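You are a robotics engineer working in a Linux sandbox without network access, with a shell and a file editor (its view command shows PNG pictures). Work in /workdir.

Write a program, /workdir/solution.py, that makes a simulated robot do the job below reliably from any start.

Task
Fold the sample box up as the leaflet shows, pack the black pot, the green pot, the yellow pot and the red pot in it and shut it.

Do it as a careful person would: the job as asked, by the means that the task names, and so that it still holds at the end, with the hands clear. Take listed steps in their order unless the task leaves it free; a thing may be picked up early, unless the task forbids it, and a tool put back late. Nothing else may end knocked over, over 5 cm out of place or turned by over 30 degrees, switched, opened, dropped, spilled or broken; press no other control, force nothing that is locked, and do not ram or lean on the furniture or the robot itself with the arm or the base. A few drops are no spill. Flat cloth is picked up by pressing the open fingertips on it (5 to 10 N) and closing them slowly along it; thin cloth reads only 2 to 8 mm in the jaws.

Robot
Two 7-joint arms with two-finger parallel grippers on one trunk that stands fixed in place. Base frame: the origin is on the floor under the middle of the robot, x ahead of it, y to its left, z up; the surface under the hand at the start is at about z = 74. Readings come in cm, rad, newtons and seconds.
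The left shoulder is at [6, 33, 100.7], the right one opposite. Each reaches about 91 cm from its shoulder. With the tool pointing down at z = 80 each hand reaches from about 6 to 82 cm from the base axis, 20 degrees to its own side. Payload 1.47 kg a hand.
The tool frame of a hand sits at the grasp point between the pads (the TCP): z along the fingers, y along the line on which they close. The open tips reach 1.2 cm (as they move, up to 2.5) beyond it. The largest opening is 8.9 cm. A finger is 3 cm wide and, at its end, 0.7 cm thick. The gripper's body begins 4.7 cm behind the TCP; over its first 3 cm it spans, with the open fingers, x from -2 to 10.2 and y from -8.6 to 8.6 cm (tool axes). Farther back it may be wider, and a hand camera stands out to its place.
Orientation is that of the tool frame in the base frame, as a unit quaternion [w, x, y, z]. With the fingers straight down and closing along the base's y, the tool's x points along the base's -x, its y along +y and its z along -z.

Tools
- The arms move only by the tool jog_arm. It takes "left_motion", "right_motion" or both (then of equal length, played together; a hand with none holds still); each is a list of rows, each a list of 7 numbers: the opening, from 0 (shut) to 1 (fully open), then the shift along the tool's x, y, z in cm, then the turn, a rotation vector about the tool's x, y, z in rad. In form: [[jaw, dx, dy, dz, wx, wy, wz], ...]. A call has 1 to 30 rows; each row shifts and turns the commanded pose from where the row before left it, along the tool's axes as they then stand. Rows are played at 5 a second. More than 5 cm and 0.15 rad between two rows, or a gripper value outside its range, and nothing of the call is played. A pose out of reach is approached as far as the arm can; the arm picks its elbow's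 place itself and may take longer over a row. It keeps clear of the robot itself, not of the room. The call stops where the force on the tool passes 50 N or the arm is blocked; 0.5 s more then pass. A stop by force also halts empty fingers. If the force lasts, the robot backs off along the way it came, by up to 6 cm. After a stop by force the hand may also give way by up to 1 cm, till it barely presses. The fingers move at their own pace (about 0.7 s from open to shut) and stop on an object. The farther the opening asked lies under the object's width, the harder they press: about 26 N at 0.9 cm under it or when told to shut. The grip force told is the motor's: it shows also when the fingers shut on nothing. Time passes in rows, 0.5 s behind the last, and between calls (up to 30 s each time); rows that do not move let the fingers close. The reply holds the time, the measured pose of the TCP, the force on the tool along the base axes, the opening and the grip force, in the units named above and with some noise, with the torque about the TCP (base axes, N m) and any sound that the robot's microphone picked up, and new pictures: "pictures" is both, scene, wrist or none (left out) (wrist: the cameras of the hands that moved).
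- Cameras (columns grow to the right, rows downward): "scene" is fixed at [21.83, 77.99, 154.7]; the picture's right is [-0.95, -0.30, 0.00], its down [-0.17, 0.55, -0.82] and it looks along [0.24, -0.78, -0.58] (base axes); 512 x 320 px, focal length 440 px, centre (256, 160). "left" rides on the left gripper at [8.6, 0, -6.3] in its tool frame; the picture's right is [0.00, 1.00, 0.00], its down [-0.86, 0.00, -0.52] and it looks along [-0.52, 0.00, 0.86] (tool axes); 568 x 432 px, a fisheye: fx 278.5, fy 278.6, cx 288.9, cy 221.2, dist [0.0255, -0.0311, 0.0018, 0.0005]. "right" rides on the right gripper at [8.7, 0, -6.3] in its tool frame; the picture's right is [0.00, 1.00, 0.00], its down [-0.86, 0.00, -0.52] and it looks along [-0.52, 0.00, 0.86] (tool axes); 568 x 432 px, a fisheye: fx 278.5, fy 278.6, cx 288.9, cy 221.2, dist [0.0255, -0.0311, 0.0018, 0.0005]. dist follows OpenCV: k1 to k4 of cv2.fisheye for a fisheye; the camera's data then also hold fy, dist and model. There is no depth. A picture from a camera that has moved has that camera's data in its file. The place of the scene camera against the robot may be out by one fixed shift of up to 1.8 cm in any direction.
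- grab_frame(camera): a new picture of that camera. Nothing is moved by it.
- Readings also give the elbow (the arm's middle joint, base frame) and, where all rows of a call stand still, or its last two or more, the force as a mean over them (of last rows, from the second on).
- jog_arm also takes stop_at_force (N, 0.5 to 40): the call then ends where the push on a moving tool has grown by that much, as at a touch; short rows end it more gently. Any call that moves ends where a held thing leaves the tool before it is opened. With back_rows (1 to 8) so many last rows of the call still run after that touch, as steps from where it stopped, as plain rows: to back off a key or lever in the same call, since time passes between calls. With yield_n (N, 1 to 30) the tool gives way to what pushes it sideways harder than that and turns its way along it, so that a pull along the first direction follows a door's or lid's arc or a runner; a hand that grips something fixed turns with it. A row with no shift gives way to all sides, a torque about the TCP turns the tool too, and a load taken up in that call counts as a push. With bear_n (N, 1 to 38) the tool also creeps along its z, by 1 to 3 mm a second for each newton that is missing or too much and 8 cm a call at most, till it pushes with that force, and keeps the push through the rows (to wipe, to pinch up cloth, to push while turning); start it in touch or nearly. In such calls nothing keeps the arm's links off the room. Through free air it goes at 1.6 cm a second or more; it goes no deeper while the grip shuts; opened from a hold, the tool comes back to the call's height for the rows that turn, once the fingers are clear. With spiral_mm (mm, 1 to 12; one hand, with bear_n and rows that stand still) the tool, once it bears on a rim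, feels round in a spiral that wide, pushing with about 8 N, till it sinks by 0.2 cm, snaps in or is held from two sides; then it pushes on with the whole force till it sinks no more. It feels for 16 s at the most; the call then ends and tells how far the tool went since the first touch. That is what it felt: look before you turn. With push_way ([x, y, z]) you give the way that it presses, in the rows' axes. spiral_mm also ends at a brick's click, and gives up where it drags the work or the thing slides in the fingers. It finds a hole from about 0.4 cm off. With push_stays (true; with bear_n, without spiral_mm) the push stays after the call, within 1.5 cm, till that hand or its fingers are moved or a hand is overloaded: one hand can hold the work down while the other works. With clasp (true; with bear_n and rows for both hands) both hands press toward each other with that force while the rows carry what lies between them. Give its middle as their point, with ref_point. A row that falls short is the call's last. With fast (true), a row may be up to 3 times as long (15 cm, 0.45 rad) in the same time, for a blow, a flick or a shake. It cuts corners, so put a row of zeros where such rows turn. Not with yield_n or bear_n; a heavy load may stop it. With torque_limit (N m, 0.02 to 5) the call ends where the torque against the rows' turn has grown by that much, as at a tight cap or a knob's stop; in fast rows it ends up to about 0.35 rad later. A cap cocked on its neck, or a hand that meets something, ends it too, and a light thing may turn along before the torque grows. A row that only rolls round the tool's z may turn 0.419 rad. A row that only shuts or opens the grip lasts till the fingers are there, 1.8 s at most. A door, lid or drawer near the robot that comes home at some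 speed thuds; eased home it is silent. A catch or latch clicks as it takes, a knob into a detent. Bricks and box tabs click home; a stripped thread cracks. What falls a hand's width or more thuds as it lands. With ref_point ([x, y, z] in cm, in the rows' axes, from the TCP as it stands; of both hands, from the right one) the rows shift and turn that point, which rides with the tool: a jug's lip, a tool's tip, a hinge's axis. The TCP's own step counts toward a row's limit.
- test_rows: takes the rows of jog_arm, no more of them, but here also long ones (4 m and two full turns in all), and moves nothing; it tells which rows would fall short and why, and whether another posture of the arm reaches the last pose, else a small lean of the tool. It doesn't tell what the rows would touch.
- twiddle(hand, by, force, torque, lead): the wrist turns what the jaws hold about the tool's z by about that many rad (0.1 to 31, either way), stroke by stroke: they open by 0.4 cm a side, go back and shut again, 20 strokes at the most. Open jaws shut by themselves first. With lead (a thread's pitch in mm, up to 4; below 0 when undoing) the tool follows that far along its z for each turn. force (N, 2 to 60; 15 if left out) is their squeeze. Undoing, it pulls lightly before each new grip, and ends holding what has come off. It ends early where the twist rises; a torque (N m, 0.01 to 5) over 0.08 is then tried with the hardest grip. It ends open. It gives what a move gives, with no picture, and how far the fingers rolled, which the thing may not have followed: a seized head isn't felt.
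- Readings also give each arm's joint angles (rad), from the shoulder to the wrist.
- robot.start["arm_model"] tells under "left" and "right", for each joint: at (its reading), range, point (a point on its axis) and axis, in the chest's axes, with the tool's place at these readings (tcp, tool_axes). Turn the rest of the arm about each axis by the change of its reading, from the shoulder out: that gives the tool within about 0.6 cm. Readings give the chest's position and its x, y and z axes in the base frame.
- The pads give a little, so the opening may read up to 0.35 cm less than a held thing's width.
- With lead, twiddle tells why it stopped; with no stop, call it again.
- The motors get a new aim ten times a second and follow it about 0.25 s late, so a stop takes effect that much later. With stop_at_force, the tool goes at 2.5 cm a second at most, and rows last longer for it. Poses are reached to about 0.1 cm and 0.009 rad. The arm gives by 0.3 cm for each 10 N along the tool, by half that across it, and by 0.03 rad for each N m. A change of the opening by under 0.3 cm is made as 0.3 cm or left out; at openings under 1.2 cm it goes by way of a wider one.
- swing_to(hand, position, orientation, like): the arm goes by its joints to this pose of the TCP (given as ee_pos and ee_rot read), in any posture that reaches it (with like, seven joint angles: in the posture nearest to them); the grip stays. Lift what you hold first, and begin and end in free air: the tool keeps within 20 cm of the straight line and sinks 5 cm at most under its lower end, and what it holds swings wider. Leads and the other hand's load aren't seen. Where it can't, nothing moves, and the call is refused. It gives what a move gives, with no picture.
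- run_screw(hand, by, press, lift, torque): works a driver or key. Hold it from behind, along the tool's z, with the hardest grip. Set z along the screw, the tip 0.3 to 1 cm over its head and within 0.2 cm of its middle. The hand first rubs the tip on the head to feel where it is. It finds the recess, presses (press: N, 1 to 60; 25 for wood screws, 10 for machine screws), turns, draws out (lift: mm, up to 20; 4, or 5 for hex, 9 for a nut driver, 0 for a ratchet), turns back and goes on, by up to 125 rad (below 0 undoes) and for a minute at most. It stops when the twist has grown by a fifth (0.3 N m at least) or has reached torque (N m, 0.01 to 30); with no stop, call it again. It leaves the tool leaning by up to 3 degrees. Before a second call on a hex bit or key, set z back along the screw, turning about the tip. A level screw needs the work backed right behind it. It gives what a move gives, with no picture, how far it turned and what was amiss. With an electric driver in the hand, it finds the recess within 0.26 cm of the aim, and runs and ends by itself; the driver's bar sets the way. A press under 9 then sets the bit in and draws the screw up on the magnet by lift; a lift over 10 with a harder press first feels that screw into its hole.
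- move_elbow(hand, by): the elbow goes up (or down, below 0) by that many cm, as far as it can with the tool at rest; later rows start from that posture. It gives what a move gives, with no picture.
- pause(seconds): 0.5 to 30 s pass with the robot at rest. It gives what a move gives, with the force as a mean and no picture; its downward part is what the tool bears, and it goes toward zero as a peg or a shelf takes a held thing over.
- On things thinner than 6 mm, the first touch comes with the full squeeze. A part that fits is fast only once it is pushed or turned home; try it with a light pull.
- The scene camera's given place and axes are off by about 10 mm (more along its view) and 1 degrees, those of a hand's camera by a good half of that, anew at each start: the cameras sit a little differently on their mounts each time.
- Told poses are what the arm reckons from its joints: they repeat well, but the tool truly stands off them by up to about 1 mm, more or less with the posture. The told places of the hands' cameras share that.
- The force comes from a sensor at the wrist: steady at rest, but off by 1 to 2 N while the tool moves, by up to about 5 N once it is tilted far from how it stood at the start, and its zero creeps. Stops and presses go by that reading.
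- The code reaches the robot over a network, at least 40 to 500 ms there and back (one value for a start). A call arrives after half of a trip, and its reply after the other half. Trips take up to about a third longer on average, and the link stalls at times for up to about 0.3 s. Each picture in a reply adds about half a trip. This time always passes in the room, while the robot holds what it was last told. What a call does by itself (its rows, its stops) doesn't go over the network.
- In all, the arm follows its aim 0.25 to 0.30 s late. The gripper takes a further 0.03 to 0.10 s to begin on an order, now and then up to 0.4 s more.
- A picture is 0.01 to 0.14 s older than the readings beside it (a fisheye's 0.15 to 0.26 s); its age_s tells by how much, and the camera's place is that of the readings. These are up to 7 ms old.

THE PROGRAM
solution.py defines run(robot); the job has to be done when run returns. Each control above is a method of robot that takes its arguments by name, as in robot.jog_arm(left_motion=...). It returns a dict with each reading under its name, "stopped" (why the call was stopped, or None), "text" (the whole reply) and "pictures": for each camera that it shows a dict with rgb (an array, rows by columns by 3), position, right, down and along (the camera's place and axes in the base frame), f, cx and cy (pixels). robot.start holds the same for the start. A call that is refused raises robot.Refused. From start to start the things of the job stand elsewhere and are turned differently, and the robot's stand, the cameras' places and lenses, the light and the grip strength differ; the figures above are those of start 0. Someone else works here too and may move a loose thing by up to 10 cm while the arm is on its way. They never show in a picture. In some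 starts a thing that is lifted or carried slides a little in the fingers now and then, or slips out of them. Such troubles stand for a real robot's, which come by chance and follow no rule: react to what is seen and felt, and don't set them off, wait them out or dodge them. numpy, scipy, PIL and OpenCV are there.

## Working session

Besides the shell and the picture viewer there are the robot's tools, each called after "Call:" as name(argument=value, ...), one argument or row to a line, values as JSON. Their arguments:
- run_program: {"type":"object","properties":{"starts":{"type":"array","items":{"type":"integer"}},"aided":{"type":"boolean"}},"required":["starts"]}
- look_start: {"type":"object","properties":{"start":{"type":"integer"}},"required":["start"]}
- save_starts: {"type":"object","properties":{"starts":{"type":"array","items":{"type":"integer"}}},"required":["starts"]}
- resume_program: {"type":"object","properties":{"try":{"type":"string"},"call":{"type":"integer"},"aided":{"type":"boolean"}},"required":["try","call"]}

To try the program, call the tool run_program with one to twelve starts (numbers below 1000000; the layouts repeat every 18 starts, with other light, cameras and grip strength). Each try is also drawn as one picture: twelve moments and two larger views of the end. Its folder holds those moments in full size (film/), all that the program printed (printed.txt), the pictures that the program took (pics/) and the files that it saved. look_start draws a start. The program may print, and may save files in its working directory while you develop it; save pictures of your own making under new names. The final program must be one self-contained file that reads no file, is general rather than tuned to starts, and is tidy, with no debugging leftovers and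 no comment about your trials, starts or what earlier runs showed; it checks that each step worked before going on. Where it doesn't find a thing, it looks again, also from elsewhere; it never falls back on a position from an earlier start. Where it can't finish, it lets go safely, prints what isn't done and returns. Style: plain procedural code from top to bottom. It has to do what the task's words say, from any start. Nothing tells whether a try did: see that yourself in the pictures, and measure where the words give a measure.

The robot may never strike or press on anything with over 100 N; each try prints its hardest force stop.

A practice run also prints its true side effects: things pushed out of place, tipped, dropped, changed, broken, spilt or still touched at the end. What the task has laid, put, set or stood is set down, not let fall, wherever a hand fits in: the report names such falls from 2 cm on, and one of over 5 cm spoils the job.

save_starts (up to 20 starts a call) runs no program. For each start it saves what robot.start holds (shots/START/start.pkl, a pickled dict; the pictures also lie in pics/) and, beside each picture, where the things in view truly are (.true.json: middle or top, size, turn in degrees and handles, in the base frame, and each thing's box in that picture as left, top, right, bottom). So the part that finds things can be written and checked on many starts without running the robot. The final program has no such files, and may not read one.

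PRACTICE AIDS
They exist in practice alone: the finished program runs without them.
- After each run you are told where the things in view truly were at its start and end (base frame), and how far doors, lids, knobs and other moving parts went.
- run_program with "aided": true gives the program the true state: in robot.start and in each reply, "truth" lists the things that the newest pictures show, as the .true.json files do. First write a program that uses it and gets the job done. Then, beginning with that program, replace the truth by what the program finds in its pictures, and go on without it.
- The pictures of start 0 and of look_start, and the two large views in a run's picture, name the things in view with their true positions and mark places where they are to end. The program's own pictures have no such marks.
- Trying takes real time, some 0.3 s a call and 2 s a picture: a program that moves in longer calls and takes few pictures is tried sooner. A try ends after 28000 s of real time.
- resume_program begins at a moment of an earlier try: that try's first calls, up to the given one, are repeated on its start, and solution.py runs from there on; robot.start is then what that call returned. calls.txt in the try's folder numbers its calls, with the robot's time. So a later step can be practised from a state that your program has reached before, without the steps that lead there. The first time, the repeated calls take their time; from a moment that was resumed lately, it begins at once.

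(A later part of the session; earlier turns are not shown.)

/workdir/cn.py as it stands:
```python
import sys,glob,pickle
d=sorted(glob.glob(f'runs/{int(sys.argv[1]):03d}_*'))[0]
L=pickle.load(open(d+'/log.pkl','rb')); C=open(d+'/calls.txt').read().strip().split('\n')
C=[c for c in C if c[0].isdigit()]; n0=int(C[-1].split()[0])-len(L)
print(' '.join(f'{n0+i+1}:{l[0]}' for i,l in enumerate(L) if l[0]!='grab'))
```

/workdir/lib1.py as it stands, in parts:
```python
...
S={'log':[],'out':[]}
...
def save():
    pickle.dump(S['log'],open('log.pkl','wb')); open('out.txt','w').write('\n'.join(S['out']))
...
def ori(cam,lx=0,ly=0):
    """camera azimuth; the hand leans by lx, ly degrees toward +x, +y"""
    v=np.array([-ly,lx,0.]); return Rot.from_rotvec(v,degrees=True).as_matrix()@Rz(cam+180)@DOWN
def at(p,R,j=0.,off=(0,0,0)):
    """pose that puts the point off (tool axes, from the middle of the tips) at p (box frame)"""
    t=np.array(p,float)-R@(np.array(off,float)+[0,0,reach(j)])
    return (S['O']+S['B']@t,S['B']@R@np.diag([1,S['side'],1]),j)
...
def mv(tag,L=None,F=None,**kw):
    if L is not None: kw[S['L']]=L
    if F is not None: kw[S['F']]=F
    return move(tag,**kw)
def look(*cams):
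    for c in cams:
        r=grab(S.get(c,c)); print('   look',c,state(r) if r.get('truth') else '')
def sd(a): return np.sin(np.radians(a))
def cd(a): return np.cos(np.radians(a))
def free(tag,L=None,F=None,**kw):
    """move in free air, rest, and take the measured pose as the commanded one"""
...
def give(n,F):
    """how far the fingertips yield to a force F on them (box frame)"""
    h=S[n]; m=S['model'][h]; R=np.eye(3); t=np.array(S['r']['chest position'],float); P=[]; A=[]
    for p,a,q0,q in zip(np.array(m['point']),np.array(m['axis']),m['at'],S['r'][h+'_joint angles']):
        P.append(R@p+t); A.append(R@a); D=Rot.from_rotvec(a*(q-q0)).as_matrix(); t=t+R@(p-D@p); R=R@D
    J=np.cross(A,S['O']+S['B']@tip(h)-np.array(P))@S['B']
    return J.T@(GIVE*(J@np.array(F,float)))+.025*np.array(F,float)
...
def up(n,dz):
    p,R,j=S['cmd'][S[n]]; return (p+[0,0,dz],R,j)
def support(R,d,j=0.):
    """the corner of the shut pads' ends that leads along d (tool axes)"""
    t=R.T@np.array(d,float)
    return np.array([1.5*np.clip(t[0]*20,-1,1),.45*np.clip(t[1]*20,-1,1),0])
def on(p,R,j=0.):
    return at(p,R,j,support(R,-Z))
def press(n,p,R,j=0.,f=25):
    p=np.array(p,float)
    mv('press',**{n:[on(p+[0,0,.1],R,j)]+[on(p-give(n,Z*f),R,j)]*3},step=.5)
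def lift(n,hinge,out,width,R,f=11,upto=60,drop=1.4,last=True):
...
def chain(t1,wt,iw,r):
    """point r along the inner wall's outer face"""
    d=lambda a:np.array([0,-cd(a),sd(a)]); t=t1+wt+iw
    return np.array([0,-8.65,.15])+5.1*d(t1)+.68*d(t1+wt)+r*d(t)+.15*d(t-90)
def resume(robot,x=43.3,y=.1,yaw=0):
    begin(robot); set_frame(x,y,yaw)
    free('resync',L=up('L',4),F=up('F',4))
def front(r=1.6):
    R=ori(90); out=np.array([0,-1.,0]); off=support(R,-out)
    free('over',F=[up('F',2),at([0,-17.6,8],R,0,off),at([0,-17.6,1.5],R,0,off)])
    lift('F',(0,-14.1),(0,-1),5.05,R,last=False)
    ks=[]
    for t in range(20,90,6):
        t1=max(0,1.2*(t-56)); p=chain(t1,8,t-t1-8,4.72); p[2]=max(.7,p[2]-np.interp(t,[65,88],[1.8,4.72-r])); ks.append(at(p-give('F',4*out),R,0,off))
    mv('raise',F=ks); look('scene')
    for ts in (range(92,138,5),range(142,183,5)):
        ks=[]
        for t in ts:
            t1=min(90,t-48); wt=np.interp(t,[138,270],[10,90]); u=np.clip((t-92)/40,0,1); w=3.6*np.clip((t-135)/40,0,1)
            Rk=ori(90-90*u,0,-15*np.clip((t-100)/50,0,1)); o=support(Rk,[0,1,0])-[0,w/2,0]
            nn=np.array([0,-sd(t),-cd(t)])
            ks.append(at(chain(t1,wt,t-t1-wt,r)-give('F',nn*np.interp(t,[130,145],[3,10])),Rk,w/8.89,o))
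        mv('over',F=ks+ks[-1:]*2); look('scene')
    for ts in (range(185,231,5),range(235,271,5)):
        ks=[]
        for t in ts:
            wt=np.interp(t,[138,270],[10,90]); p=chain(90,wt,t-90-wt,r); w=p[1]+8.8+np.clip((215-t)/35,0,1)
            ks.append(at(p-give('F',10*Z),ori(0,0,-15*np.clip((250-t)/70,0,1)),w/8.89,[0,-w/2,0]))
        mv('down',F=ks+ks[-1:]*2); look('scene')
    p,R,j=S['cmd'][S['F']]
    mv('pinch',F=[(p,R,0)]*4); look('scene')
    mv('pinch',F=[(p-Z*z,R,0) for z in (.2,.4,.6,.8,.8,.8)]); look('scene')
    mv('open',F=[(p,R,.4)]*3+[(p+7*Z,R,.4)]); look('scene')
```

```bash
cd /workdir; python3 - <<'E'
s=open('/workdir/lib1.py').read()
s=s[:s.index("def front(")]+'''def front_up():
    R=ori(-90); out=np.array([0,-1.,0]); off=support(R,-out); P=lambda y,z,f=(0,0,0):at(np.array([0,y,z])-give('F',f),R,0,off)
    free('over',F=[up('F',2),P(-17.6,8),P(-17.6,1.5)])
    lift('F',(0,-14.1),(0,-1),5.05,R,last=False)
    ks=[]
    for t in range(20,189,8):
        t1=np.interp(t,[50,90,165],[0,32,90]); wt=np.interp(t,[20,60],[0,12])
        p=chain(t1,wt,t-t1-wt,4.72)-1.5*Z if t<90 else chain(t1,wt,t-t1-wt,3.2)
        ks.append(P(p[1],max(.7,p[2]),(0,-4*sd(t)-2*(t<50),4*max(0,-cd(t)))))
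    mv('raise',F=ks+ks[-1:]*2); look('scene')
    mv('back',F=[ks[-4],ks[-7],ks[-10],P(-15,8),P(-15,2.5)],step=2); look('scene')
def front_iron():
    R=ori(-90); out=np.array([0,-1.,0]); off=support(R,-out); P=lambda y,z,f=(0,0,0):at(np.array([0,y,z])-give('F',f),R,0,off)
    mv('push',F=[P(-8.8-5.8*cd(a),5.95*sd(a)-1.6,(0,-4,0)) for a in range(42,91,8)]+[P(-8.8,z,(0,-4,0)) for z in (5,5.7,6.4,6.4,6.4)]); look('scene')
    for A in ((0,10,20,30,45),(55,65,75,85,90)):
        ks=[P(-8.65+1.2*sd(a),max(5.4,5.25+1.2*cd(a)),np.interp(a,[0,20,90],[8,18,28])*np.array([0,-cd(a*.85),sd(a*.85)])) for a in A]
        mv('iron',F=ks+ks[-1:]*3); look('scene')
    mv('back',F=[P(-7.8,6.5),P(-9.5,8),P(-12,10),P(-12,11)],step=1); look('scene')
def front_pinch(r=3.2):
    ks=[]
    for t in range(120,271,5):
        t1=np.interp(t,[135,200],[50,90]); wt=np.interp(t,[135,200,270],[42,55,90]); p=chain(t1,wt,t-t1-wt,r)
        w=min(5.4,p[1]+8.8+np.clip((235-t)/25,0,1.4)) if t>180 else 5.4
        ks.append(at(p-give('F',4*Z),ori(0,0,-15*np.clip((255-t)/50,0,1)),w/8.89,[0,-w/2-.45*(t<180),0]))
    free('over',F=[(ks[0][0]+3*Z,*ks[0][1:]),ks[0]])
    for part in (ks[1:15],ks[15:23],ks[23:]): mv('roll',F=part+part[-1:]*2); look('scene')
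    p,R,j=S['cmd'][S['F']]
    mv('pinch',F=[(p,R,0)]*4); look('scene')
    mv('pinch',F=[(p-Z*z,R,0) for z in (.2,.4,.6,.8,.8,.8)]); look('scene')
    mv('open',F=[(p,R,.4)]*3+[(p+7*Z,R,.4)]); look('scene')
'''
open('/workdir/lib1.py','w').write(s)
E
python3 cn.py 24
cat lib1.py > solution.py; cat >> solution.py <<'E'
def run(robot):
  try:
    resume(robot); L,F=S['L'],S['F']
    R=ori(0,0,20)
    free('over',L=on([0,3,1.5],R)); press('L',[0,3,.3],R)
    front_up(); front_iron(); front_pinch()
  finally: save()
E
```

```text
52:resync 53:over 54:press 55:ear0 56:ear 58:ear2 60:sq 61:sq 63:sq 64:sq 66:over 67:feel 68:lift0 69:lift0 70:lift1 71:lift2 72:raise 74:over 76:over 78:down 80:down 82:pinch 84:pinch 86:open
```

```bash
cd /workdir && ls && cat solution.py
```

```text
cam.py
cn.py
kin.py
lib0.py
lib1.py
mont.py
pics
pr.sh
runs
shots
solution.py
start0
tmp
import numpy as np, cv2, pickle, re
from scipy.spatial.transform import Rotation as Rot
S={'log':[],'out':[]}
def print(*a): S['out'].append(' '.join(str(x) for x in a))
HANDS=('left','right')
DOWN=np.array([[-1,0,0],[0,1,0],[0,0,-1.]])
def Rz(a): return Rot.from_euler('z',a,degrees=True).as_matrix()
def Ry(a): return Rot.from_euler('y',a,degrees=True).as_matrix()
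def Rx(a): return Rot.from_euler('x',a,degrees=True).as_matrix()
def pose(h):
    r=S['r']; q=r[h+'_ee_rot']
    return np.array(r[h+'_ee_pos'],float), Rot.from_quat([q[1],q[2],q[3],q[0]]).as_matrix()
def begin(robot):
    S['O']=np.zeros(3); S['B']=np.eye(3); S['side']=1; S['robot']=robot; S['model']=robot.start.get('arm_model') or pickle.load(open('/workdir/shots/6/start.pkl','rb'))['arm_model']; S['r']=robot.start; S['n']=0
    S['cmd']={h:(*pose(h),min(1.,robot.start[h+'_grip_width']/8.88)) for h in HANDS}
def sync(h):
    S['cmd'][h]=(*pose(h),S['cmd'][h][2])
def note(r,tag,hs):
    S['r']=r; S['n']+=1
    s=f"{S['n']} t={r['clock']} {tag}"
    for h in hs:
        p,R=pose(h); c=S['cmd'][h]
        s+=f" | {h[0]} tip={np.round(tip(h),2).tolist()} e={np.round(p-c[0],2).tolist()} {np.degrees(Rot.from_matrix(R.T@c[1]).magnitude()):.1f} F={r[h+'_force']} w={r[h+'_grip_width']} q={np.round(r[h+'_joint angles'],1).tolist()}"
    if r['stopped']: s+=' STOP '+str(r['stopped'])[11:80]
    for l in r['text'].split('\n'):
        if not any(l.startswith(k) for k in ('left_','right_','chest','clock','stopped in')) and 'joints allow' not in l: s+=' ## '+l
    if r.get('truth') and r.get('pictures'): s+=' '+state(r)
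    print(s)
    S['log'].append((tag,{k:v for k,v in r.items()},dict(S['cmd'])))
def save():
    pickle.dump(S['log'],open('log.pkl','wb')); open('out.txt','w').write('\n'.join(S['out']))
def move(tag='',step=4.,turn=0.14,**kw):
    """left/right: a list of key poses (p,R,jaw)"""
    keys={h:kw.pop(h) for h in HANDS if h in kw}
    keys={h:(k if isinstance(k,list) else [k]) for h,k in keys.items()}
    rows={h:[] for h in keys}; cur={h:S['cmd'][h] for h in keys}; way={h:[] for h in keys}
    for i in range(max(len(k) for k in keys.values())):
        n=1; goal={}
        for h,k in keys.items():
            p,R,j=k[min(i,len(k)-1)]; p=np.array(p,float); p0,R0,j0=cur[h]
            w=Rot.from_matrix(R0.T@R).as_rotvec(); goal[h]=(p,R,j,w)
            n=max(n,int(np.ceil(np.linalg.norm(p-p0)/step-1e-6)),int(np.ceil(np.linalg.norm(w)/turn-1e-6)))
        for h in keys:
            p,R,j,w=goal[h]; p0,Rc,j0=cur[h]
            for m in range(n):
                rows[h].append([float(x) for x in [j,*(Rc.T@(p-p0)/n),*(w/n)]]); Rc=Rc@Rot.from_rotvec(w/n).as_matrix()
                way[h].append((p0+(p-p0)*(m+1)/n,Rc,j))
            cur[h]=(p,R,j)
    S['last']=list(keys)[-1]; N=len(next(iter(rows.values()))); pics=kw.pop('pictures',None)
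    for a in range(0,N,30):
        extra={'pictures':pics} if pics and a+30>=N else {}
        r=S['robot'].jog_arm(**{h+'_motion':rows[h][a:a+30] for h in rows},**kw,**extra)
        S['r']=r; m=re.search(r'in row (\d+)',r['stopped'] or '')
        for h in rows:
            before=S['cmd'][h]; S['cmd'][h]=way[h][min(a+29,N-1)]
            if m and 'as far along' in r['stopped']:
                k=a+int(m.group(1))-1; A=way[h][k-1] if k>a else before; Bk=way[h][k]; d=Bk[0]-A[0]
                if d@d>1e-8:
                    u=(pose(h)[0]-A[0])@d/(d@d)
                    S['cmd'][h]=(A[0]+u*d,A[1]@Rot.from_rotvec(u*Rot.from_matrix(A[1].T@Bk[1]).as_rotvec()).as_matrix(),Bk[2])
                else: S['cmd'][h]=Bk
            elif r['stopped'] or 'bear_n' in kw or 'yield_n' in kw: sync(h)
        note(r,tag,list(rows))
        if r['stopped']: break
    return r
def rest(t=0.5,tag='rest'):
    r=S['robot'].pause(seconds=t); note(r,tag,[S.get('last','right')]); return r
def grab(c):
    r=S['robot'].grab_frame(camera=c); S['log'].append(('grab',dict(r),dict(S['cmd']))); return r
def hinges(r):
    return {t['name'][11:]:t['now'] for t in r.get('truth',[]) if 'now' in t} 

AB={'right side':'sR','left side':'sL','right front ear':'eRF','left front ear':'eLF','right back ear':'eRB','left back ear':'eLB','front wall':'fw','wall top':'wt','inner wall':'iw','back wall':'bw','lid':'lid','lid flap':'flap','right lid wing':'wR','left lid wing':'wL'}
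def state(r):
    H=hinges(r); s=' '.join(f'{a}={H[n]:.0f}' for n,a in AB.items() if n in H and abs(H[n])>0.7)
    for t in r['truth']:
        if t['name']=='sample box': s+=f" box={np.round(S['B'].T@(np.array(t['centre'])-S['O']),1).tolist()},{t['yaw']},{t['tilt']}"
    return s
def set_frame(x,y,yaw):
    side=1 if np.cos(np.radians(yaw))>0 else -1
    S['side']=side; S['O']=np.array([x,y,74.]); S['B']=Rz(yaw)@np.diag([side,1,1])
    S['L'],S['F']=HANDS if side>0 else HANDS[::-1]
def truth_frame(r):
    for t in r['truth']:
        if t['name']=='sample box': set_frame(*t['centre'][:2],t['yaw'])
def reach(j): return 2.52-5.5+np.sqrt(5.5**2-((j*8.89-1.8)/2)**2)
def tip(h):
    p,R=pose(h); return S['B'].T@(p+R[:,2]*reach(min(1,S['r'][h+'_grip_width']/8.89))-S['O'])
def ori(cam,lx=0,ly=0):
    """camera azimuth; the hand leans by lx, ly degrees toward +x, +y"""
    v=np.array([-ly,lx,0.]); return Rot.from_rotvec(v,degrees=True).as_matrix()@Rz(cam+180)@DOWN
def at(p,R,j=0.,off=(0,0,0)):
    """pose that puts the point off (tool axes, from the middle of the tips) at p (box frame)"""
    t=np.array(p,float)-R@(np.array(off,float)+[0,0,reach(j)])
    return (S['O']+S['B']@t,S['B']@R@np.diag([1,S['side'],1]),j)
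def swing(h,k,like,tag='swing'):
    q=Rot.from_matrix(k[1]).as_quat()
    r=S['robot'].swing_to(hand=h,position=[float(x) for x in k[0]],orientation=[float(x) for x in (q[3],*q[:3])],like=[float(x) for x in like])
    S['cmd'][h]=(k[0],k[1],S['cmd'][h][2]); note(r,tag,[h]); return r
def mv(tag,L=None,F=None,**kw):
    if L is not None: kw[S['L']]=L
    if F is not None: kw[S['F']]=F
    return move(tag,**kw)
def look(*cams):
    for c in cams:
        r=grab(S.get(c,c)); print('   look',c,state(r) if r.get('truth') else '')
def sd(a): return np.sin(np.radians(a))
def cd(a): return np.cos(np.radians(a))
def free(tag,L=None,F=None,**kw):
    """move in free air, rest, and take the measured pose as the commanded one"""
    ks={}
    for n,k in (('L',L),('F',F)):
        if k is not None:
            k=k if isinstance(k,list) else [k]; ks[n]=k+[k[-1]]*2
    r=mv(tag,**ks,**kw)
    for n in ks:
        h=S[n]; p,R=pose(h)
        if np.linalg.norm(p-S['cmd'][h][0])>.1 or Rot.from_matrix(R.T@S['cmd'][h][1]).magnitude()>.01: sync(h)
    return r
def truth(r=None):
    for t in (r or S['log'][-1][1])['truth']:
        if t['name']=='sample box': return S['B'].T@(np.array(t['centre'])-S['O'])
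HOME=[0.2,0.1,0.4,2.0,0,1.0,0.6]
GIVE=np.array([.4,1.1,1.3,1.1,3,1.7,8])*1e-5
Z=np.array([0,0,1.])
def give(n,F):
    """how far the fingertips yield to a force F on them (box frame)"""
    h=S[n]; m=S['model'][h]; R=np.eye(3); t=np.array(S['r']['chest position'],float); P=[]; A=[]
    for p,a,q0,q in zip(np.array(m['point']),np.array(m['axis']),m['at'],S['r'][h+'_joint angles']):
        P.append(R@p+t); A.append(R@a); D=Rot.from_rotvec(a*(q-q0)).as_matrix(); t=t+R@(p-D@p); R=R@D
    J=np.cross(A,S['O']+S['B']@tip(h)-np.array(P))@S['B']
    return J.T@(GIVE*(J@np.array(F,float)))+.025*np.array(F,float)
def force(n): return S['B'].T@np.array(S['r'][S[n]+'_force'])
def up(n,dz):
    p,R,j=S['cmd'][S[n]]; return (p+[0,0,dz],R,j)
def support(R,d,j=0.):
    """the corner of the shut pads' ends that leads along d (tool axes)"""
    t=R.T@np.array(d,float)
    return np.array([1.5*np.clip(t[0]*20,-1,1),.45*np.clip(t[1]*20,-1,1),0])
def on(p,R,j=0.):
    return at(p,R,j,support(R,-Z))
def press(n,p,R,j=0.,f=25):
    p=np.array(p,float)
    mv('press',**{n:[on(p+[0,0,.1],R,j)]+[on(p-give(n,Z*f),R,j)]*3},step=.5)
def lift(n,hinge,out,width,R,f=11,upto=60,drop=1.4,last=True):
    hinge=np.array([*hinge,0.]); out=np.array([*out,0.]); off=support(R,-out)
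    P=lambda w,z,d=0:at(hinge+out*w+Z*z+d,R,0,off)
    mv('feel',**{n:[P(width-1.5,.5)]+[P(width-1.5,.3,-give(n,6*Z))]*3},step=1)
    z0=tip(S[n])[2]-.2
    mv('lift0',**{n:[P(width-1.5,z0+.7),P(width+.5,z0+.7)]+[P(width+.5,z0)]*3},step=1)
    z1=2*z0-tip(S[n])[2]; d=-give(n,out*f)-.35*Z
    mv('lift0',**{n:[P(width+.5,z1),P(width+.1,z1),P(width-.2,z1-.05)]+[P(width,z1,d)]*4},step=.5)
    arc=[P(width*cd(a),z0-.3+width*sd(a),-give(n,f*(out*cd(a*.5)+Z*sd(a*.5)))) for a in np.linspace(0,upto,16)[1:]]
    mv('lift1',**{n:arc+arc[-1:]})
    assert force(n)@out>3
    mv('lift2',**{n:[P(width*.8,width*sd(upto)-.5),P(width+.4,width*sd(upto)-.5),P(width+.4,.7),P(width+.4,.7)]},step=1.5)
    if last: mv('lift3',**{n:[P(width*cd(a),max(.7,width*sd(a)-drop),-give(n,5*out)) for a in np.linspace(22,80,11)]})
def fold(n,hinge,out,r,angles,Rs,hold=0,f=None):
    hinge=np.array([*hinge,.15]); out=np.array([*out,0.]); ks=[]
    for a,R in zip(angles,Rs):
        u=out*cd(a)+Z*sd(a); nn=out*sd(a)-Z*cd(a)
        ks.append(at(hinge+r*u+.15*nn-give(n,nn*(f(a) if f else 0)),R,0,support(R,-nn)))
    mv('fold',**{n:ks+[ks[-1]]*2})
    if hold: rest(hold)
def side(s,W,H):
    w=1 if W=='L' else -1
    Rw=ori(0); Rh=ori(-30*w,-10*s,-15*w); out=np.array([s,0.]); off=support(Rw,[-s,0,0])
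    a=at([s*13.55,0,9],Rw,0,off); b=at([s*13.55,0,1.5],Rw,0,off)
    free('over',**{W:[a,b],H:[on([-3.5*s,0,9],Rh),on([-3.5*s,0,1.5],Rh)]})
    press(H,[-3.5*s,0,0.3],Rh)
    lift(W,(8.15*s,0),out,5.,Rw)
    A=np.arange(90,151,6); Rs=[ori(w*(s<0)*min(30,a-84),0,w*min(15,(a-84)*.6)) for a in A]
    fold(W,(8.15*s,0),out,3.6,A,Rs,hold=20,f=lambda a:4.5+max(0,a-130)*.3); look('scene')
    fold(W,(8.15*s,0),out,3.6,[130,110,90,75],[Rs[-1]]*4)
    mv('off',**{W:up(W,7),H:up(H,9)}); look('scene')
def ear(n,s,e,amax=166,z=.9,r=3.6):
    hinge=np.array([s*8.15,e*8.32,z]); ks=[]
    for a in [-45,-20,0,*np.linspace(0,amax,17)[1:]]:
        u=np.array([-s*sd(a),e*cd(a),0]); nn=np.array([s*cd(a),e*sd(a),0]); R=ori(0,-s*10*np.clip((a-70)/60,0,1),e*10)
        t=R.T@nn; p=hinge+r*u+nn*(.15+1.5*abs(t[0])+.5*abs(t[1]))
        ks.append((p,R))
    p,R=ks[0]
    free('ear0',**{n:[at(p+6.5*Z,R)]+[at(p+z*Z,R) for z in (5,3.5,1.5,0)]})
    mv('ear',**{n:[at(*k) for k in ks[1:]+[ks[-1]]*12]}); look(n)
    p,R=ks[-10]
    mv('ear2',**{n:[at(*k) for k in (ks[-3],ks[-5],ks[-7],ks[-9],ks[-10],(p+6.5*Z,R))]}); look(n)
def square(n,s,y,R):
    off=support(R,[-s,0,0]); P=lambda x,z:at([s*x,y,z],R,0,off)
    free('sq',**{n:[P(10.5,7.5),P(10.5,5.5),P(10.5,3.5)]})
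    mv('sq',**{n:[P(9.5,3.5),P(8.8,3.5),P(8.3,3.5)]+[P(8.0,3.5)]*3+[P(9.5,3.5),P(9.5,7.5)]}); look(n)
def chain(t1,wt,iw,r):
    """point r along the inner wall's outer face"""
    d=lambda a:np.array([0,-cd(a),sd(a)]); t=t1+wt+iw
    return np.array([0,-8.65,.15])+5.1*d(t1)+.68*d(t1+wt)+r*d(t)+.15*d(t-90)
def resume(robot,x=43.3,y=.1,yaw=0):
    begin(robot); set_frame(x,y,yaw)
    free('resync',L=up('L',4),F=up('F',4))
def front_up():
    R=ori(-90); out=np.array([0,-1.,0]); off=support(R,-out); P=lambda y,z,f=(0,0,0):at(np.array([0,y,z])-give('F',f),R,0,off)
    free('over',F=[up('F',2),P(-17.6,8),P(-17.6,1.5)])
    lift('F',(0,-14.1),(0,-1),5.05,R,last=False)
    ks=[]
    for t in range(20,189,8):
        t1=np.interp(t,[50,90,165],[0,32,90]); wt=np.interp(t,[20,60],[0,12])
        p=chain(t1,wt,t-t1-wt,4.72)-1.5*Z if t<90 else chain(t1,wt,t-t1-wt,3.2)
        ks.append(P(p[1],max(.7,p[2]),(0,-4*sd(t)-2*(t<50),4*max(0,-cd(t)))))
    mv('raise',F=ks+ks[-1:]*2); look('scene')
    mv('back',F=[ks[-4],ks[-7],ks[-10],P(-15,8),P(-15,2.5)],step=2); look('scene')
def front_iron():
    R=ori(-90); out=np.array([0,-1.,0]); off=support(R,-out); P=lambda y,z,f=(0,0,0):at(np.array([0,y,z])-give('F',f),R,0,off)
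    mv('push',F=[P(-8.8-5.8*cd(a),5.95*sd(a)-1.6,(0,-4,0)) for a in range(42,91,8)]+[P(-8.8,z,(0,-4,0)) for z in (5,5.7,6.4,6.4,6.4)]); look('scene')
    for A in ((0,10,20,30,45),(55,65,75,85,90)):
        ks=[P(-8.65+1.2*sd(a),max(5.4,5.25+1.2*cd(a)),np.interp(a,[0,20,90],[8,18,28])*np.array([0,-cd(a*.85),sd(a*.85)])) for a in A]
        mv('iron',F=ks+ks[-1:]*3); look('scene')
    mv('back',F=[P(-7.8,6.5),P(-9.5,8),P(-12,10),P(-12,11)],step=1); look('scene')
def front_pinch(r=3.2):
    ks=[]
    for t in range(120,271,5):
        t1=np.interp(t,[135,200],[50,90]); wt=np.interp(t,[135,200,270],[42,55,90]); p=chain(t1,wt,t-t1-wt,r)
        w=min(5.4,p[1]+8.8+np.clip((235-t)/25,0,1.4)) if t>180 else 5.4
        ks.append(at(p-give('F',4*Z),ori(0,0,-15*np.clip((255-t)/50,0,1)),w/8.89,[0,-w/2-.45*(t<180),0]))
    free('over',F=[(ks[0][0]+3*Z,*ks[0][1:]),ks[0]])
    for part in (ks[1:15],ks[15:23],ks[23:]): mv('roll',F=part+part[-1:]*2); look('scene')
    p,R,j=S['cmd'][S['F']]
    mv('pinch',F=[(p,R,0)]*4); look('scene')
    mv('pinch',F=[(p-Z*z,R,0) for z in (.2,.4,.6,.8,.8,.8)]); look('scene')
    mv('open',F=[(p,R,.4)]*3+[(p+7*Z,R,.4)]); look('scene')
def run(robot):
  try:
    resume(robot); L,F=S['L'],S['F']
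    R=ori(0,0,20)
    free('over',L=on([0,3,1.5],R)); press('L',[0,3,.3],R)
    front_up(); front_iron(); front_pinch()
  finally: save()
```

```bash
cd /workdir && cat pr.sh && cat cn.py && cat mont.py && cat cam.py && cat kin.py
```

```text
#!/bin/bash
# pr.sh run [from] [to]
d=$(ls -d runs/$(printf %03d $1)_* | head -1)
sed -n "${2:-1},${3:-\$}p" $d/out.txt | sed -E 's/ q=\[[^]]*\]//g; s/, /,/g; s/## stops so far[^#]*//; s/ w=0.0//g; s/ t=[0-9.]*//' | grep -E "${G:-.}" | cut -c1-${W:-230}
import sys,glob,pickle
d=sorted(glob.glob(f'runs/{int(sys.argv[1]):03d}_*'))[0]
L=pickle.load(open(d+'/log.pkl','rb')); C=open(d+'/calls.txt').read().strip().split('\n')
C=[c for c in C if c[0].isdigit()]; n0=int(C[-1].split()[0])-len(L)
print(' '.join(f'{n0+i+1}:{l[0]}' for i,l in enumerate(L) if l[0]!='grab'))
import sys,glob
from PIL import Image, ImageDraw
def mont(fs,cols=3,out='tmp/a.png',s=1.,crop=None):
    ims=[Image.open(f).convert('RGB') for f in fs]
    if crop: ims=[i.crop(crop) for i in ims]
    w=int(max(i.width for i in ims)*s);h=int(max(i.height for i in ims)*s)
    W=Image.new('RGB',(w*cols,h*((len(ims)+cols-1)//cols)))
    for j,(im,f) in enumerate(zip(ims,fs)):
        im=im.resize((int(im.width*s),int(im.height*s)),Image.LANCZOS); ImageDraw.Draw(im).text((3,3),f.split('/')[-1][:-4],fill=(255,255,0))
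        W.paste(im,((j%cols)*w,(j//cols)*h))
    W.save(out)
if __name__=='__main__':
    d=sorted(glob.glob(f'runs/{int(sys.argv[1]):03d}_*'))[0]
    fs=[f for f in sorted(glob.glob(d+'/pics/*.png')) if not f.split('/')[-1].startswith('000')]
    fs=eval('fs['+sys.argv[2]+']') if ':' in sys.argv[2] else [fs[int(i)] for i in sys.argv[2].split(',')]
    print(len(fs)); mont(fs,int(sys.argv[3]),s=float(sys.argv[4]),crop=eval(sys.argv[5]) if len(sys.argv)>5 else None)
import numpy as np, cv2
def project(c,P):
    P=np.asarray(P,float); d=P-c['position']
    x,y,z=d@c['right'],d@c['down'],d@c['along']
    if c.get('model')=='fisheye':
        r=np.hypot(x,y)+1e-9; t=np.arctan2(r,z); k=c['dist']; t2=t*t
        s=t*(1+t2*(k[0]+t2*(k[1]+t2*(k[2]+t2*k[3]))))/r
        return np.stack([c['cx']+c['f']*s*x,c['cy']+c['fy']*s*y],-1)
    return np.stack([c['cx']+c['f']*x/z,c['cy']+c['f']*y/z],-1)
def rect(c,xs,ys,z,o=(0,0),yaw=0):
    X,Y=np.meshgrid(xs,ys,indexing='ij'); a=np.radians(yaw)
    P=np.stack([o[0]+np.cos(a)*X-np.sin(a)*Y,o[1]+np.sin(a)*X+np.cos(a)*Y,X*0+z],-1)
    uv=project(c,P).astype(np.float32)
    return cv2.remap(c['rgb'],uv[...,0],uv[...,1],cv2.INTER_CUBIC)
import numpy as np
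from scipy.spatial.transform import Rotation as Rot
def fk(m,q):
    R=np.eye(3); t=np.array([0,0,100.7]); P=[];A=[]
    for p,a,q0,qi in zip(np.array(m['point']),np.array(m['axis']),m['at'],q):
        P.append(R@p+t); A.append(R@a)
        D=Rot.from_rotvec(a/np.linalg.norm(a)*(qi-q0)).as_matrix()
        t=t+R@(p-D@p); R=R@D
    return R@np.array(m['tcp'])+t, R@np.array(m['tool_axes']).T, np.array(P), np.array(A)
def jac(m,q):
    p,R,P,A=fk(m,q); return np.vstack([np.cross(A,p-P).T,A.T])
```

Call:
resume_program(
  try="024_start6",
  call=65,
  aided=true,
)

```text
start 6: the program crashed; ended at 200 s after 8 calls; force stops 0; side effects: sb box is still touched; sb box inner is still touched; picture: runs/025_start6/film.png
truly, at the start (base frame, cm): sample box middle [43.3, 0.1, 74.1], turned 0.0 degrees; black pot middle [64.6, 12.4, 75.2], turned 44.0 degrees; sample box inside top [43.3, 0.3, 74.3], turned 0.0 degrees; green pot middle [66.7, -5.2, 75.2], turned 45.0 degrees; yellow pot middle [63.0, -26.1, 75.2], turned 1.0 degrees; red pot middle [66.8, -14.3, 75.2], turned 59.0 degrees; sample box inner wall middle [43.3, -16.9, 74.1], turned to -0.0 degrees (shut 90.0, open 0.0); sample box wall top middle [43.3, -14.0, 74.1], turned to -0.0 degrees (shut 90.0, open 0.0); sample box front wall middle [43.3, -11.1, 74.1], turned to -0.0 degrees (shut 90.0, open 0.0); sample box left front ear middle [32.6, -11.1, 74.1], turned to -0.0 degrees (shut 90.0, open 0.0); sample box right front ear middle [54.0, -11.2, 74.1], turned to -0.0 degrees (shut 90.0, open 0.0); sample box left back ear middle [32.6, 11.3, 74.1], turned to 0.0 degrees (shut 90.0, open 0.0); sample box back wall middle [43.3, 11.3, 74.1], turned to -0.0 degrees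 (shut 90.0, open 0.0); sample box left lid wing middle [33.7, 22.4, 74.1], turned to 0.0 degrees (shut 90.0, open 0.0); sample box lid middle [43.4, 22.0, 74.1], turned to 0.0 degrees (shut 90.0, open 0.0); sample box left side middle [32.6, 0.1, 74.1], turned to -0.0 degrees (shut 90.0, open 0.0)
truly, at the end (base frame, cm): sample box middle [43.4, 0.1, 74.1], turned 0.0 degrees; black pot middle [64.6, 12.4, 75.2], turned 44.0 degrees; sample box inside top [43.4, 0.3, 74.3], turned 0.0 degrees; green pot middle [66.7, -5.2, 75.2], turned 45.0 degrees; yellow pot middle [63.0, -26.1, 75.2], turned 1.0 degrees; red pot middle [66.8, -14.3, 75.2], turned 59.0 degrees; sample box inner wall middle [43.3, -15.2, 76.9], turned to 56.8 degrees (shut 90.0, open 0.0); sample box wall top middle [43.3, -14.0, 74.5], turned to 9.7 degrees (shut 90.0, open 0.0); sample box left back ear middle [38.1, 8.4, 76.7], turned to 92.8 degrees (shut 90.0, open 0.0); sample box right back ear middle [48.8, 8.4, 76.8], turned to 90.4 degrees (shut 90.0, open 0.0); sample box back wall middle [43.4, 11.4, 74.1], turned to 0.1 degrees (shut 90.0, open 0.0); sample box left side middle [35.2, 0.2, 76.7], turned to 89.3 degrees (shut 90.0, open 0.0); sample box front wall middle [43.3, -11.1, 74.3], turned to 2.7 degrees (shut 90.0, open 0.0); sample box right side middle [51.6, 0.1, 76.7], turned to 88.1 degrees (shut 90.0, open 0.0); sample box right front ear middle [48.6, -8.2, 76.8], turned to 91.2 degrees (shut 90.0, open 0.0); sample box left front ear middle [38.0, -8.0, 76.7], turned to 92.1 degrees (shut 90.0, open 0.0)
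truly, parts that move: sample box inner wall turns from 90 (shut) to 0 (open) degrees: -0 at the start, -0 to 56.8 on the way, 56.8 at the end; sample box wall top turns from 90 (shut) to 0 (open) degrees: -0 at the start, -0 to 9.7 on the way, 9.7 at the end; sample box front wall turns from 90 (shut) to 0 (open) degrees: -0 at the start, -0 to 2.7 on the way, 2.7 at the end; sample box left front ear turns from 90 (shut) to 0 (open) degrees: -0 at the start, -17.4 to 163.5 on the way, 92.1 at the end; sample box right front ear turns from 90 (shut) to 0 (open) degrees: -0 at the start, -0 to 91.3 on the way, 91.2 at the end; sample box left back ear turns from 90 (shut) to 0 (open) degrees: 0 at the start, 0 to 92.9 on the way, 92.8 at the end; sample box back wall turns from 90 (shut) to 0 (open) degrees: -0 at the start, -0 to 0.1 on the way, 0.1 at the end; sample box left lid wing turns from 90 (shut) to 0 (open) degrees: 0 at the start, 0 to 0 on the way, 0 at the end
Traceback (most recent call last):
  File "solution.py", line 233, in run
    front_up(); front_iron(); front_pinch()
    ~~~~~~~~^^
  File "solution.py", line 201, in front_up
    lift('F',(0,-14.1),(0,-1),5.05,R,last=False)
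    ~~~~^^^^^^^^^^^^^^^^^^^^^^^^^^^^^^^^^^^^^^^^
  File "solution.py", line 155, in lift
    assert force(n)@out>3
           ^^^^^^^^^^^^^^
AssertionError
```

```bash
cd /workdir && ./pr.sh 25
```

```text
1 resync | l tip=[-0.62,2.97,3.08] e=[-0.62,0.3,-1.3] 1.3 F=[-0.4,0.1,-0.4] | r tip=[11.07,-6.0,11.47] e=[0.07,0.05,-0.01] 0.0 F=[-0.2,-0.2,0.6]
2 over | l tip=[0.03,2.54,1.62] e=[0.03,-0.03,-0.03] 0.2 F=[-0.2,0.1,-0.3]
3 press | l tip=[0.03,2.55,0.36] e=[0.72,-0.37,1.34] 1.3 F=[0.6,-0.6,24.1]
4 over | r tip=[0.0,-19.1,1.45] e=[0.0,-0.01,-0.05] 0.4 F=[-0.2,-0.1,0.8]
5 feel | r tip=[-0.04,-19.14,0.27] e=[0.14,0.06,0.29] 0.5 F=[-1.9,-1.7,9.3]
6 lift0 | r tip=[0.04,-21.09,0.01] e=[0.04,0.05,-0.06] 0.4 F=[-0.5,-0.6,1.0]
7 lift0 | r tip=[0.07,-20.82,0.02] e=[0.01,-0.78,0.15] 1.1 F=[-1.8,-15.8,8.0]
8 lift1 | r tip=[-0.05,-17.7,3.9] e=[0.07,-0.09,-0.04] 0.4 F=[-0.2,-2.8,1.8]
```

View /workdir/runs/025_start6/film.png

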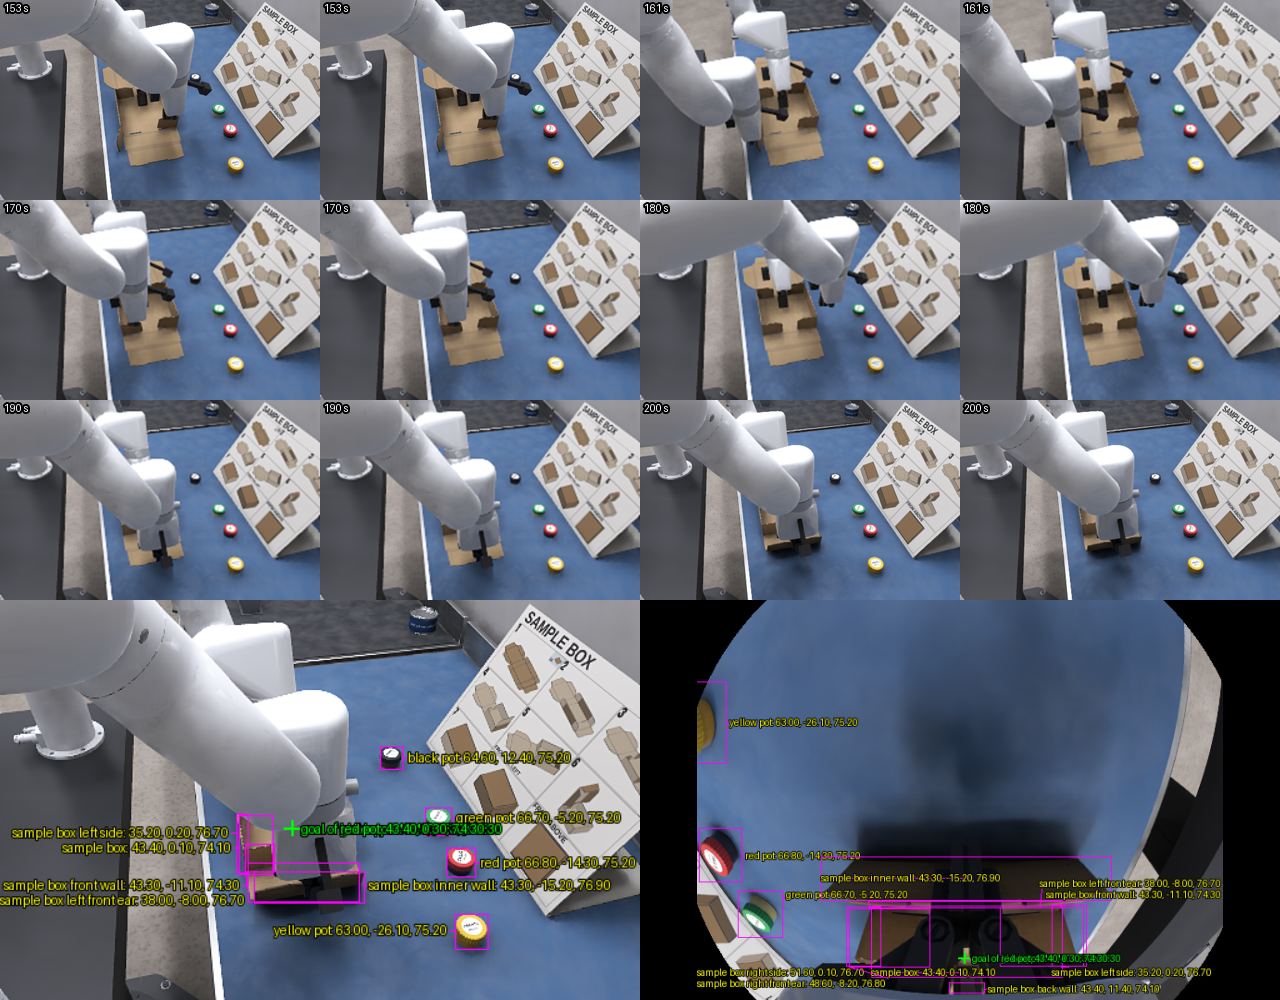

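```bash
cd /workdir && sed -i 's/assert force(n)@out>3/assert force(n)@out>1.5/' lib1.py solution.py
```

```text
(no output)
```

Call:
resume_program(
  try="024_start6",
  call=65,
  aided=true,
)

```text
start 6: the program ran to its end; ended at 243 s after 34 calls; force stops 0; side effects: sb box is still touched; picture: runs/026_start6/film.png
truly, at the start (base frame, cm): sample box middle [43.3, 0.1, 74.1], turned 0.0 degrees; black pot middle [64.6, 12.4, 75.2], turned 44.0 degrees; sample box inside top [43.3, 0.3, 74.3], turned 0.0 degrees; green pot middle [66.7, -5.2, 75.2], turned 45.0 degrees; yellow pot middle [63.0, -26.1, 75.2], turned 1.0 degrees; red pot middle [66.8, -14.3, 75.2], turned 59.0 degrees; sample box inner wall middle [43.3, -16.9, 74.1], turned to -0.0 degrees (shut 90.0, open 0.0); sample box wall top middle [43.3, -14.0, 74.1], turned to -0.0 degrees (shut 90.0, open 0.0); sample box front wall middle [43.3, -11.1, 74.1], turned to -0.0 degrees (shut 90.0, open 0.0); sample box left front ear middle [32.6, -11.1, 74.1], turned to -0.0 degrees (shut 90.0, open 0.0); sample box right front ear middle [54.0, -11.2, 74.1], turned to -0.0 degrees (shut 90.0, open 0.0); sample box left back ear middle [32.6, 11.3, 74.1], turned to 0.0 degrees (shut 90.0, open 0.0); sample box back wall middle [43.3, 11.3, 74.1], turned to -0.0 degrees (shut 90.0, open 0.0); sample box left lid wing middle [33.7, 22.4, 74.1], turned to 0.0 degrees (shut 90.0, open 0.0); sample box lid middle [43.4, 22.0, 74.1], turned to 0.0 degrees (shut 90.0, open 0.0); sample box left side middle [32.6, 0.1, 74.1], turned to -0.0 degrees (shut 90.0, open 0.0)
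truly, at the end (base frame, cm): sample box middle [43.4, 0.1, 74.1], turned 0.0 degrees; black pot middle [64.6, 12.4, 75.2], turned 44.0 degrees; sample box inside top [43.4, 0.3, 74.3], turned 0.0 degrees; green pot middle [66.7, -5.2, 75.2], turned 45.0 degrees; yellow pot middle [63.0, -26.1, 75.2], turned 1.0 degrees; red pot middle [66.8, -14.3, 75.2], turned 59.0 degrees; sample box inner wall middle [43.3, -9.6, 80.3], turned to 43.2 degrees (shut 90.0, open 0.0); sample box left back ear middle [38.1, 8.3, 76.7], turned to 92.8 degrees (shut 90.0, open 0.0); sample box right back ear middle [48.8, 8.4, 76.8], turned to 90.4 degrees (shut 90.0, open 0.0); sample box wall top middle [43.3, -11.7, 78.5], turned to 49.8 degrees (shut 90.0, open 0.0); sample box back wall middle [43.4, 11.3, 74.1], turned to 0.2 degrees (shut 90.0, open 0.0); sample box left side middle [35.2, 0.2, 76.7], turned to 89.3 degrees (shut 90.0, open 0.0); sample box right side middle [51.6, 0.1, 76.7], turned to 88.1 degrees (shut 90.0, open 0.0); sample box front wall middle [43.3, -10.2, 76.1], turned to 50.9 degrees (shut 90.0, open 0.0); sample box left front ear middle [38.1, -8.2, 76.7], turned to 89.4 degrees (shut 90.0, open 0.0); sample box right front ear middle [48.6, -8.3, 76.8], turned to 88.9 degrees (shut 90.0, open 0.0)
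truly, parts that move: sample box inner wall turns from 90 (shut) to 0 (open) degrees: -0 at the start, -0 to 77.9 on the way, 43.2 at the end; sample box wall top turns from 90 (shut) to 0 (open) degrees: -0 at the start, -0 to 89.5 on the way, 49.8 at the end; sample box front wall turns from 90 (shut) to 0 (open) degrees: -0 at the start, -0 to 90.6 on the way, 50.9 at the end; sample box left front ear turns from 90 (shut) to 0 (open) degrees: -0 at the start, -0 to 92.1 on the way, 89.4 at the end; sample box right front ear turns from 90 (shut) to 0 (open) degrees: -0 at the start, -0 to 92 on the way, 88.9 at the end; sample box left back ear turns from 90 (shut) to 0 (open) degrees: 0 at the start, 0 to 92.9 on the way, 92.8 at the end; sample box back wall turns from 90 (shut) to 0 (open) degrees: -0 at the start, -0 to 0.2 on the way, 0.2 at the end; sample box left lid wing turns from 90 (shut) to 0 (open) degrees: 0 at the start, 0 to 0 on the way, 0 at the end
```

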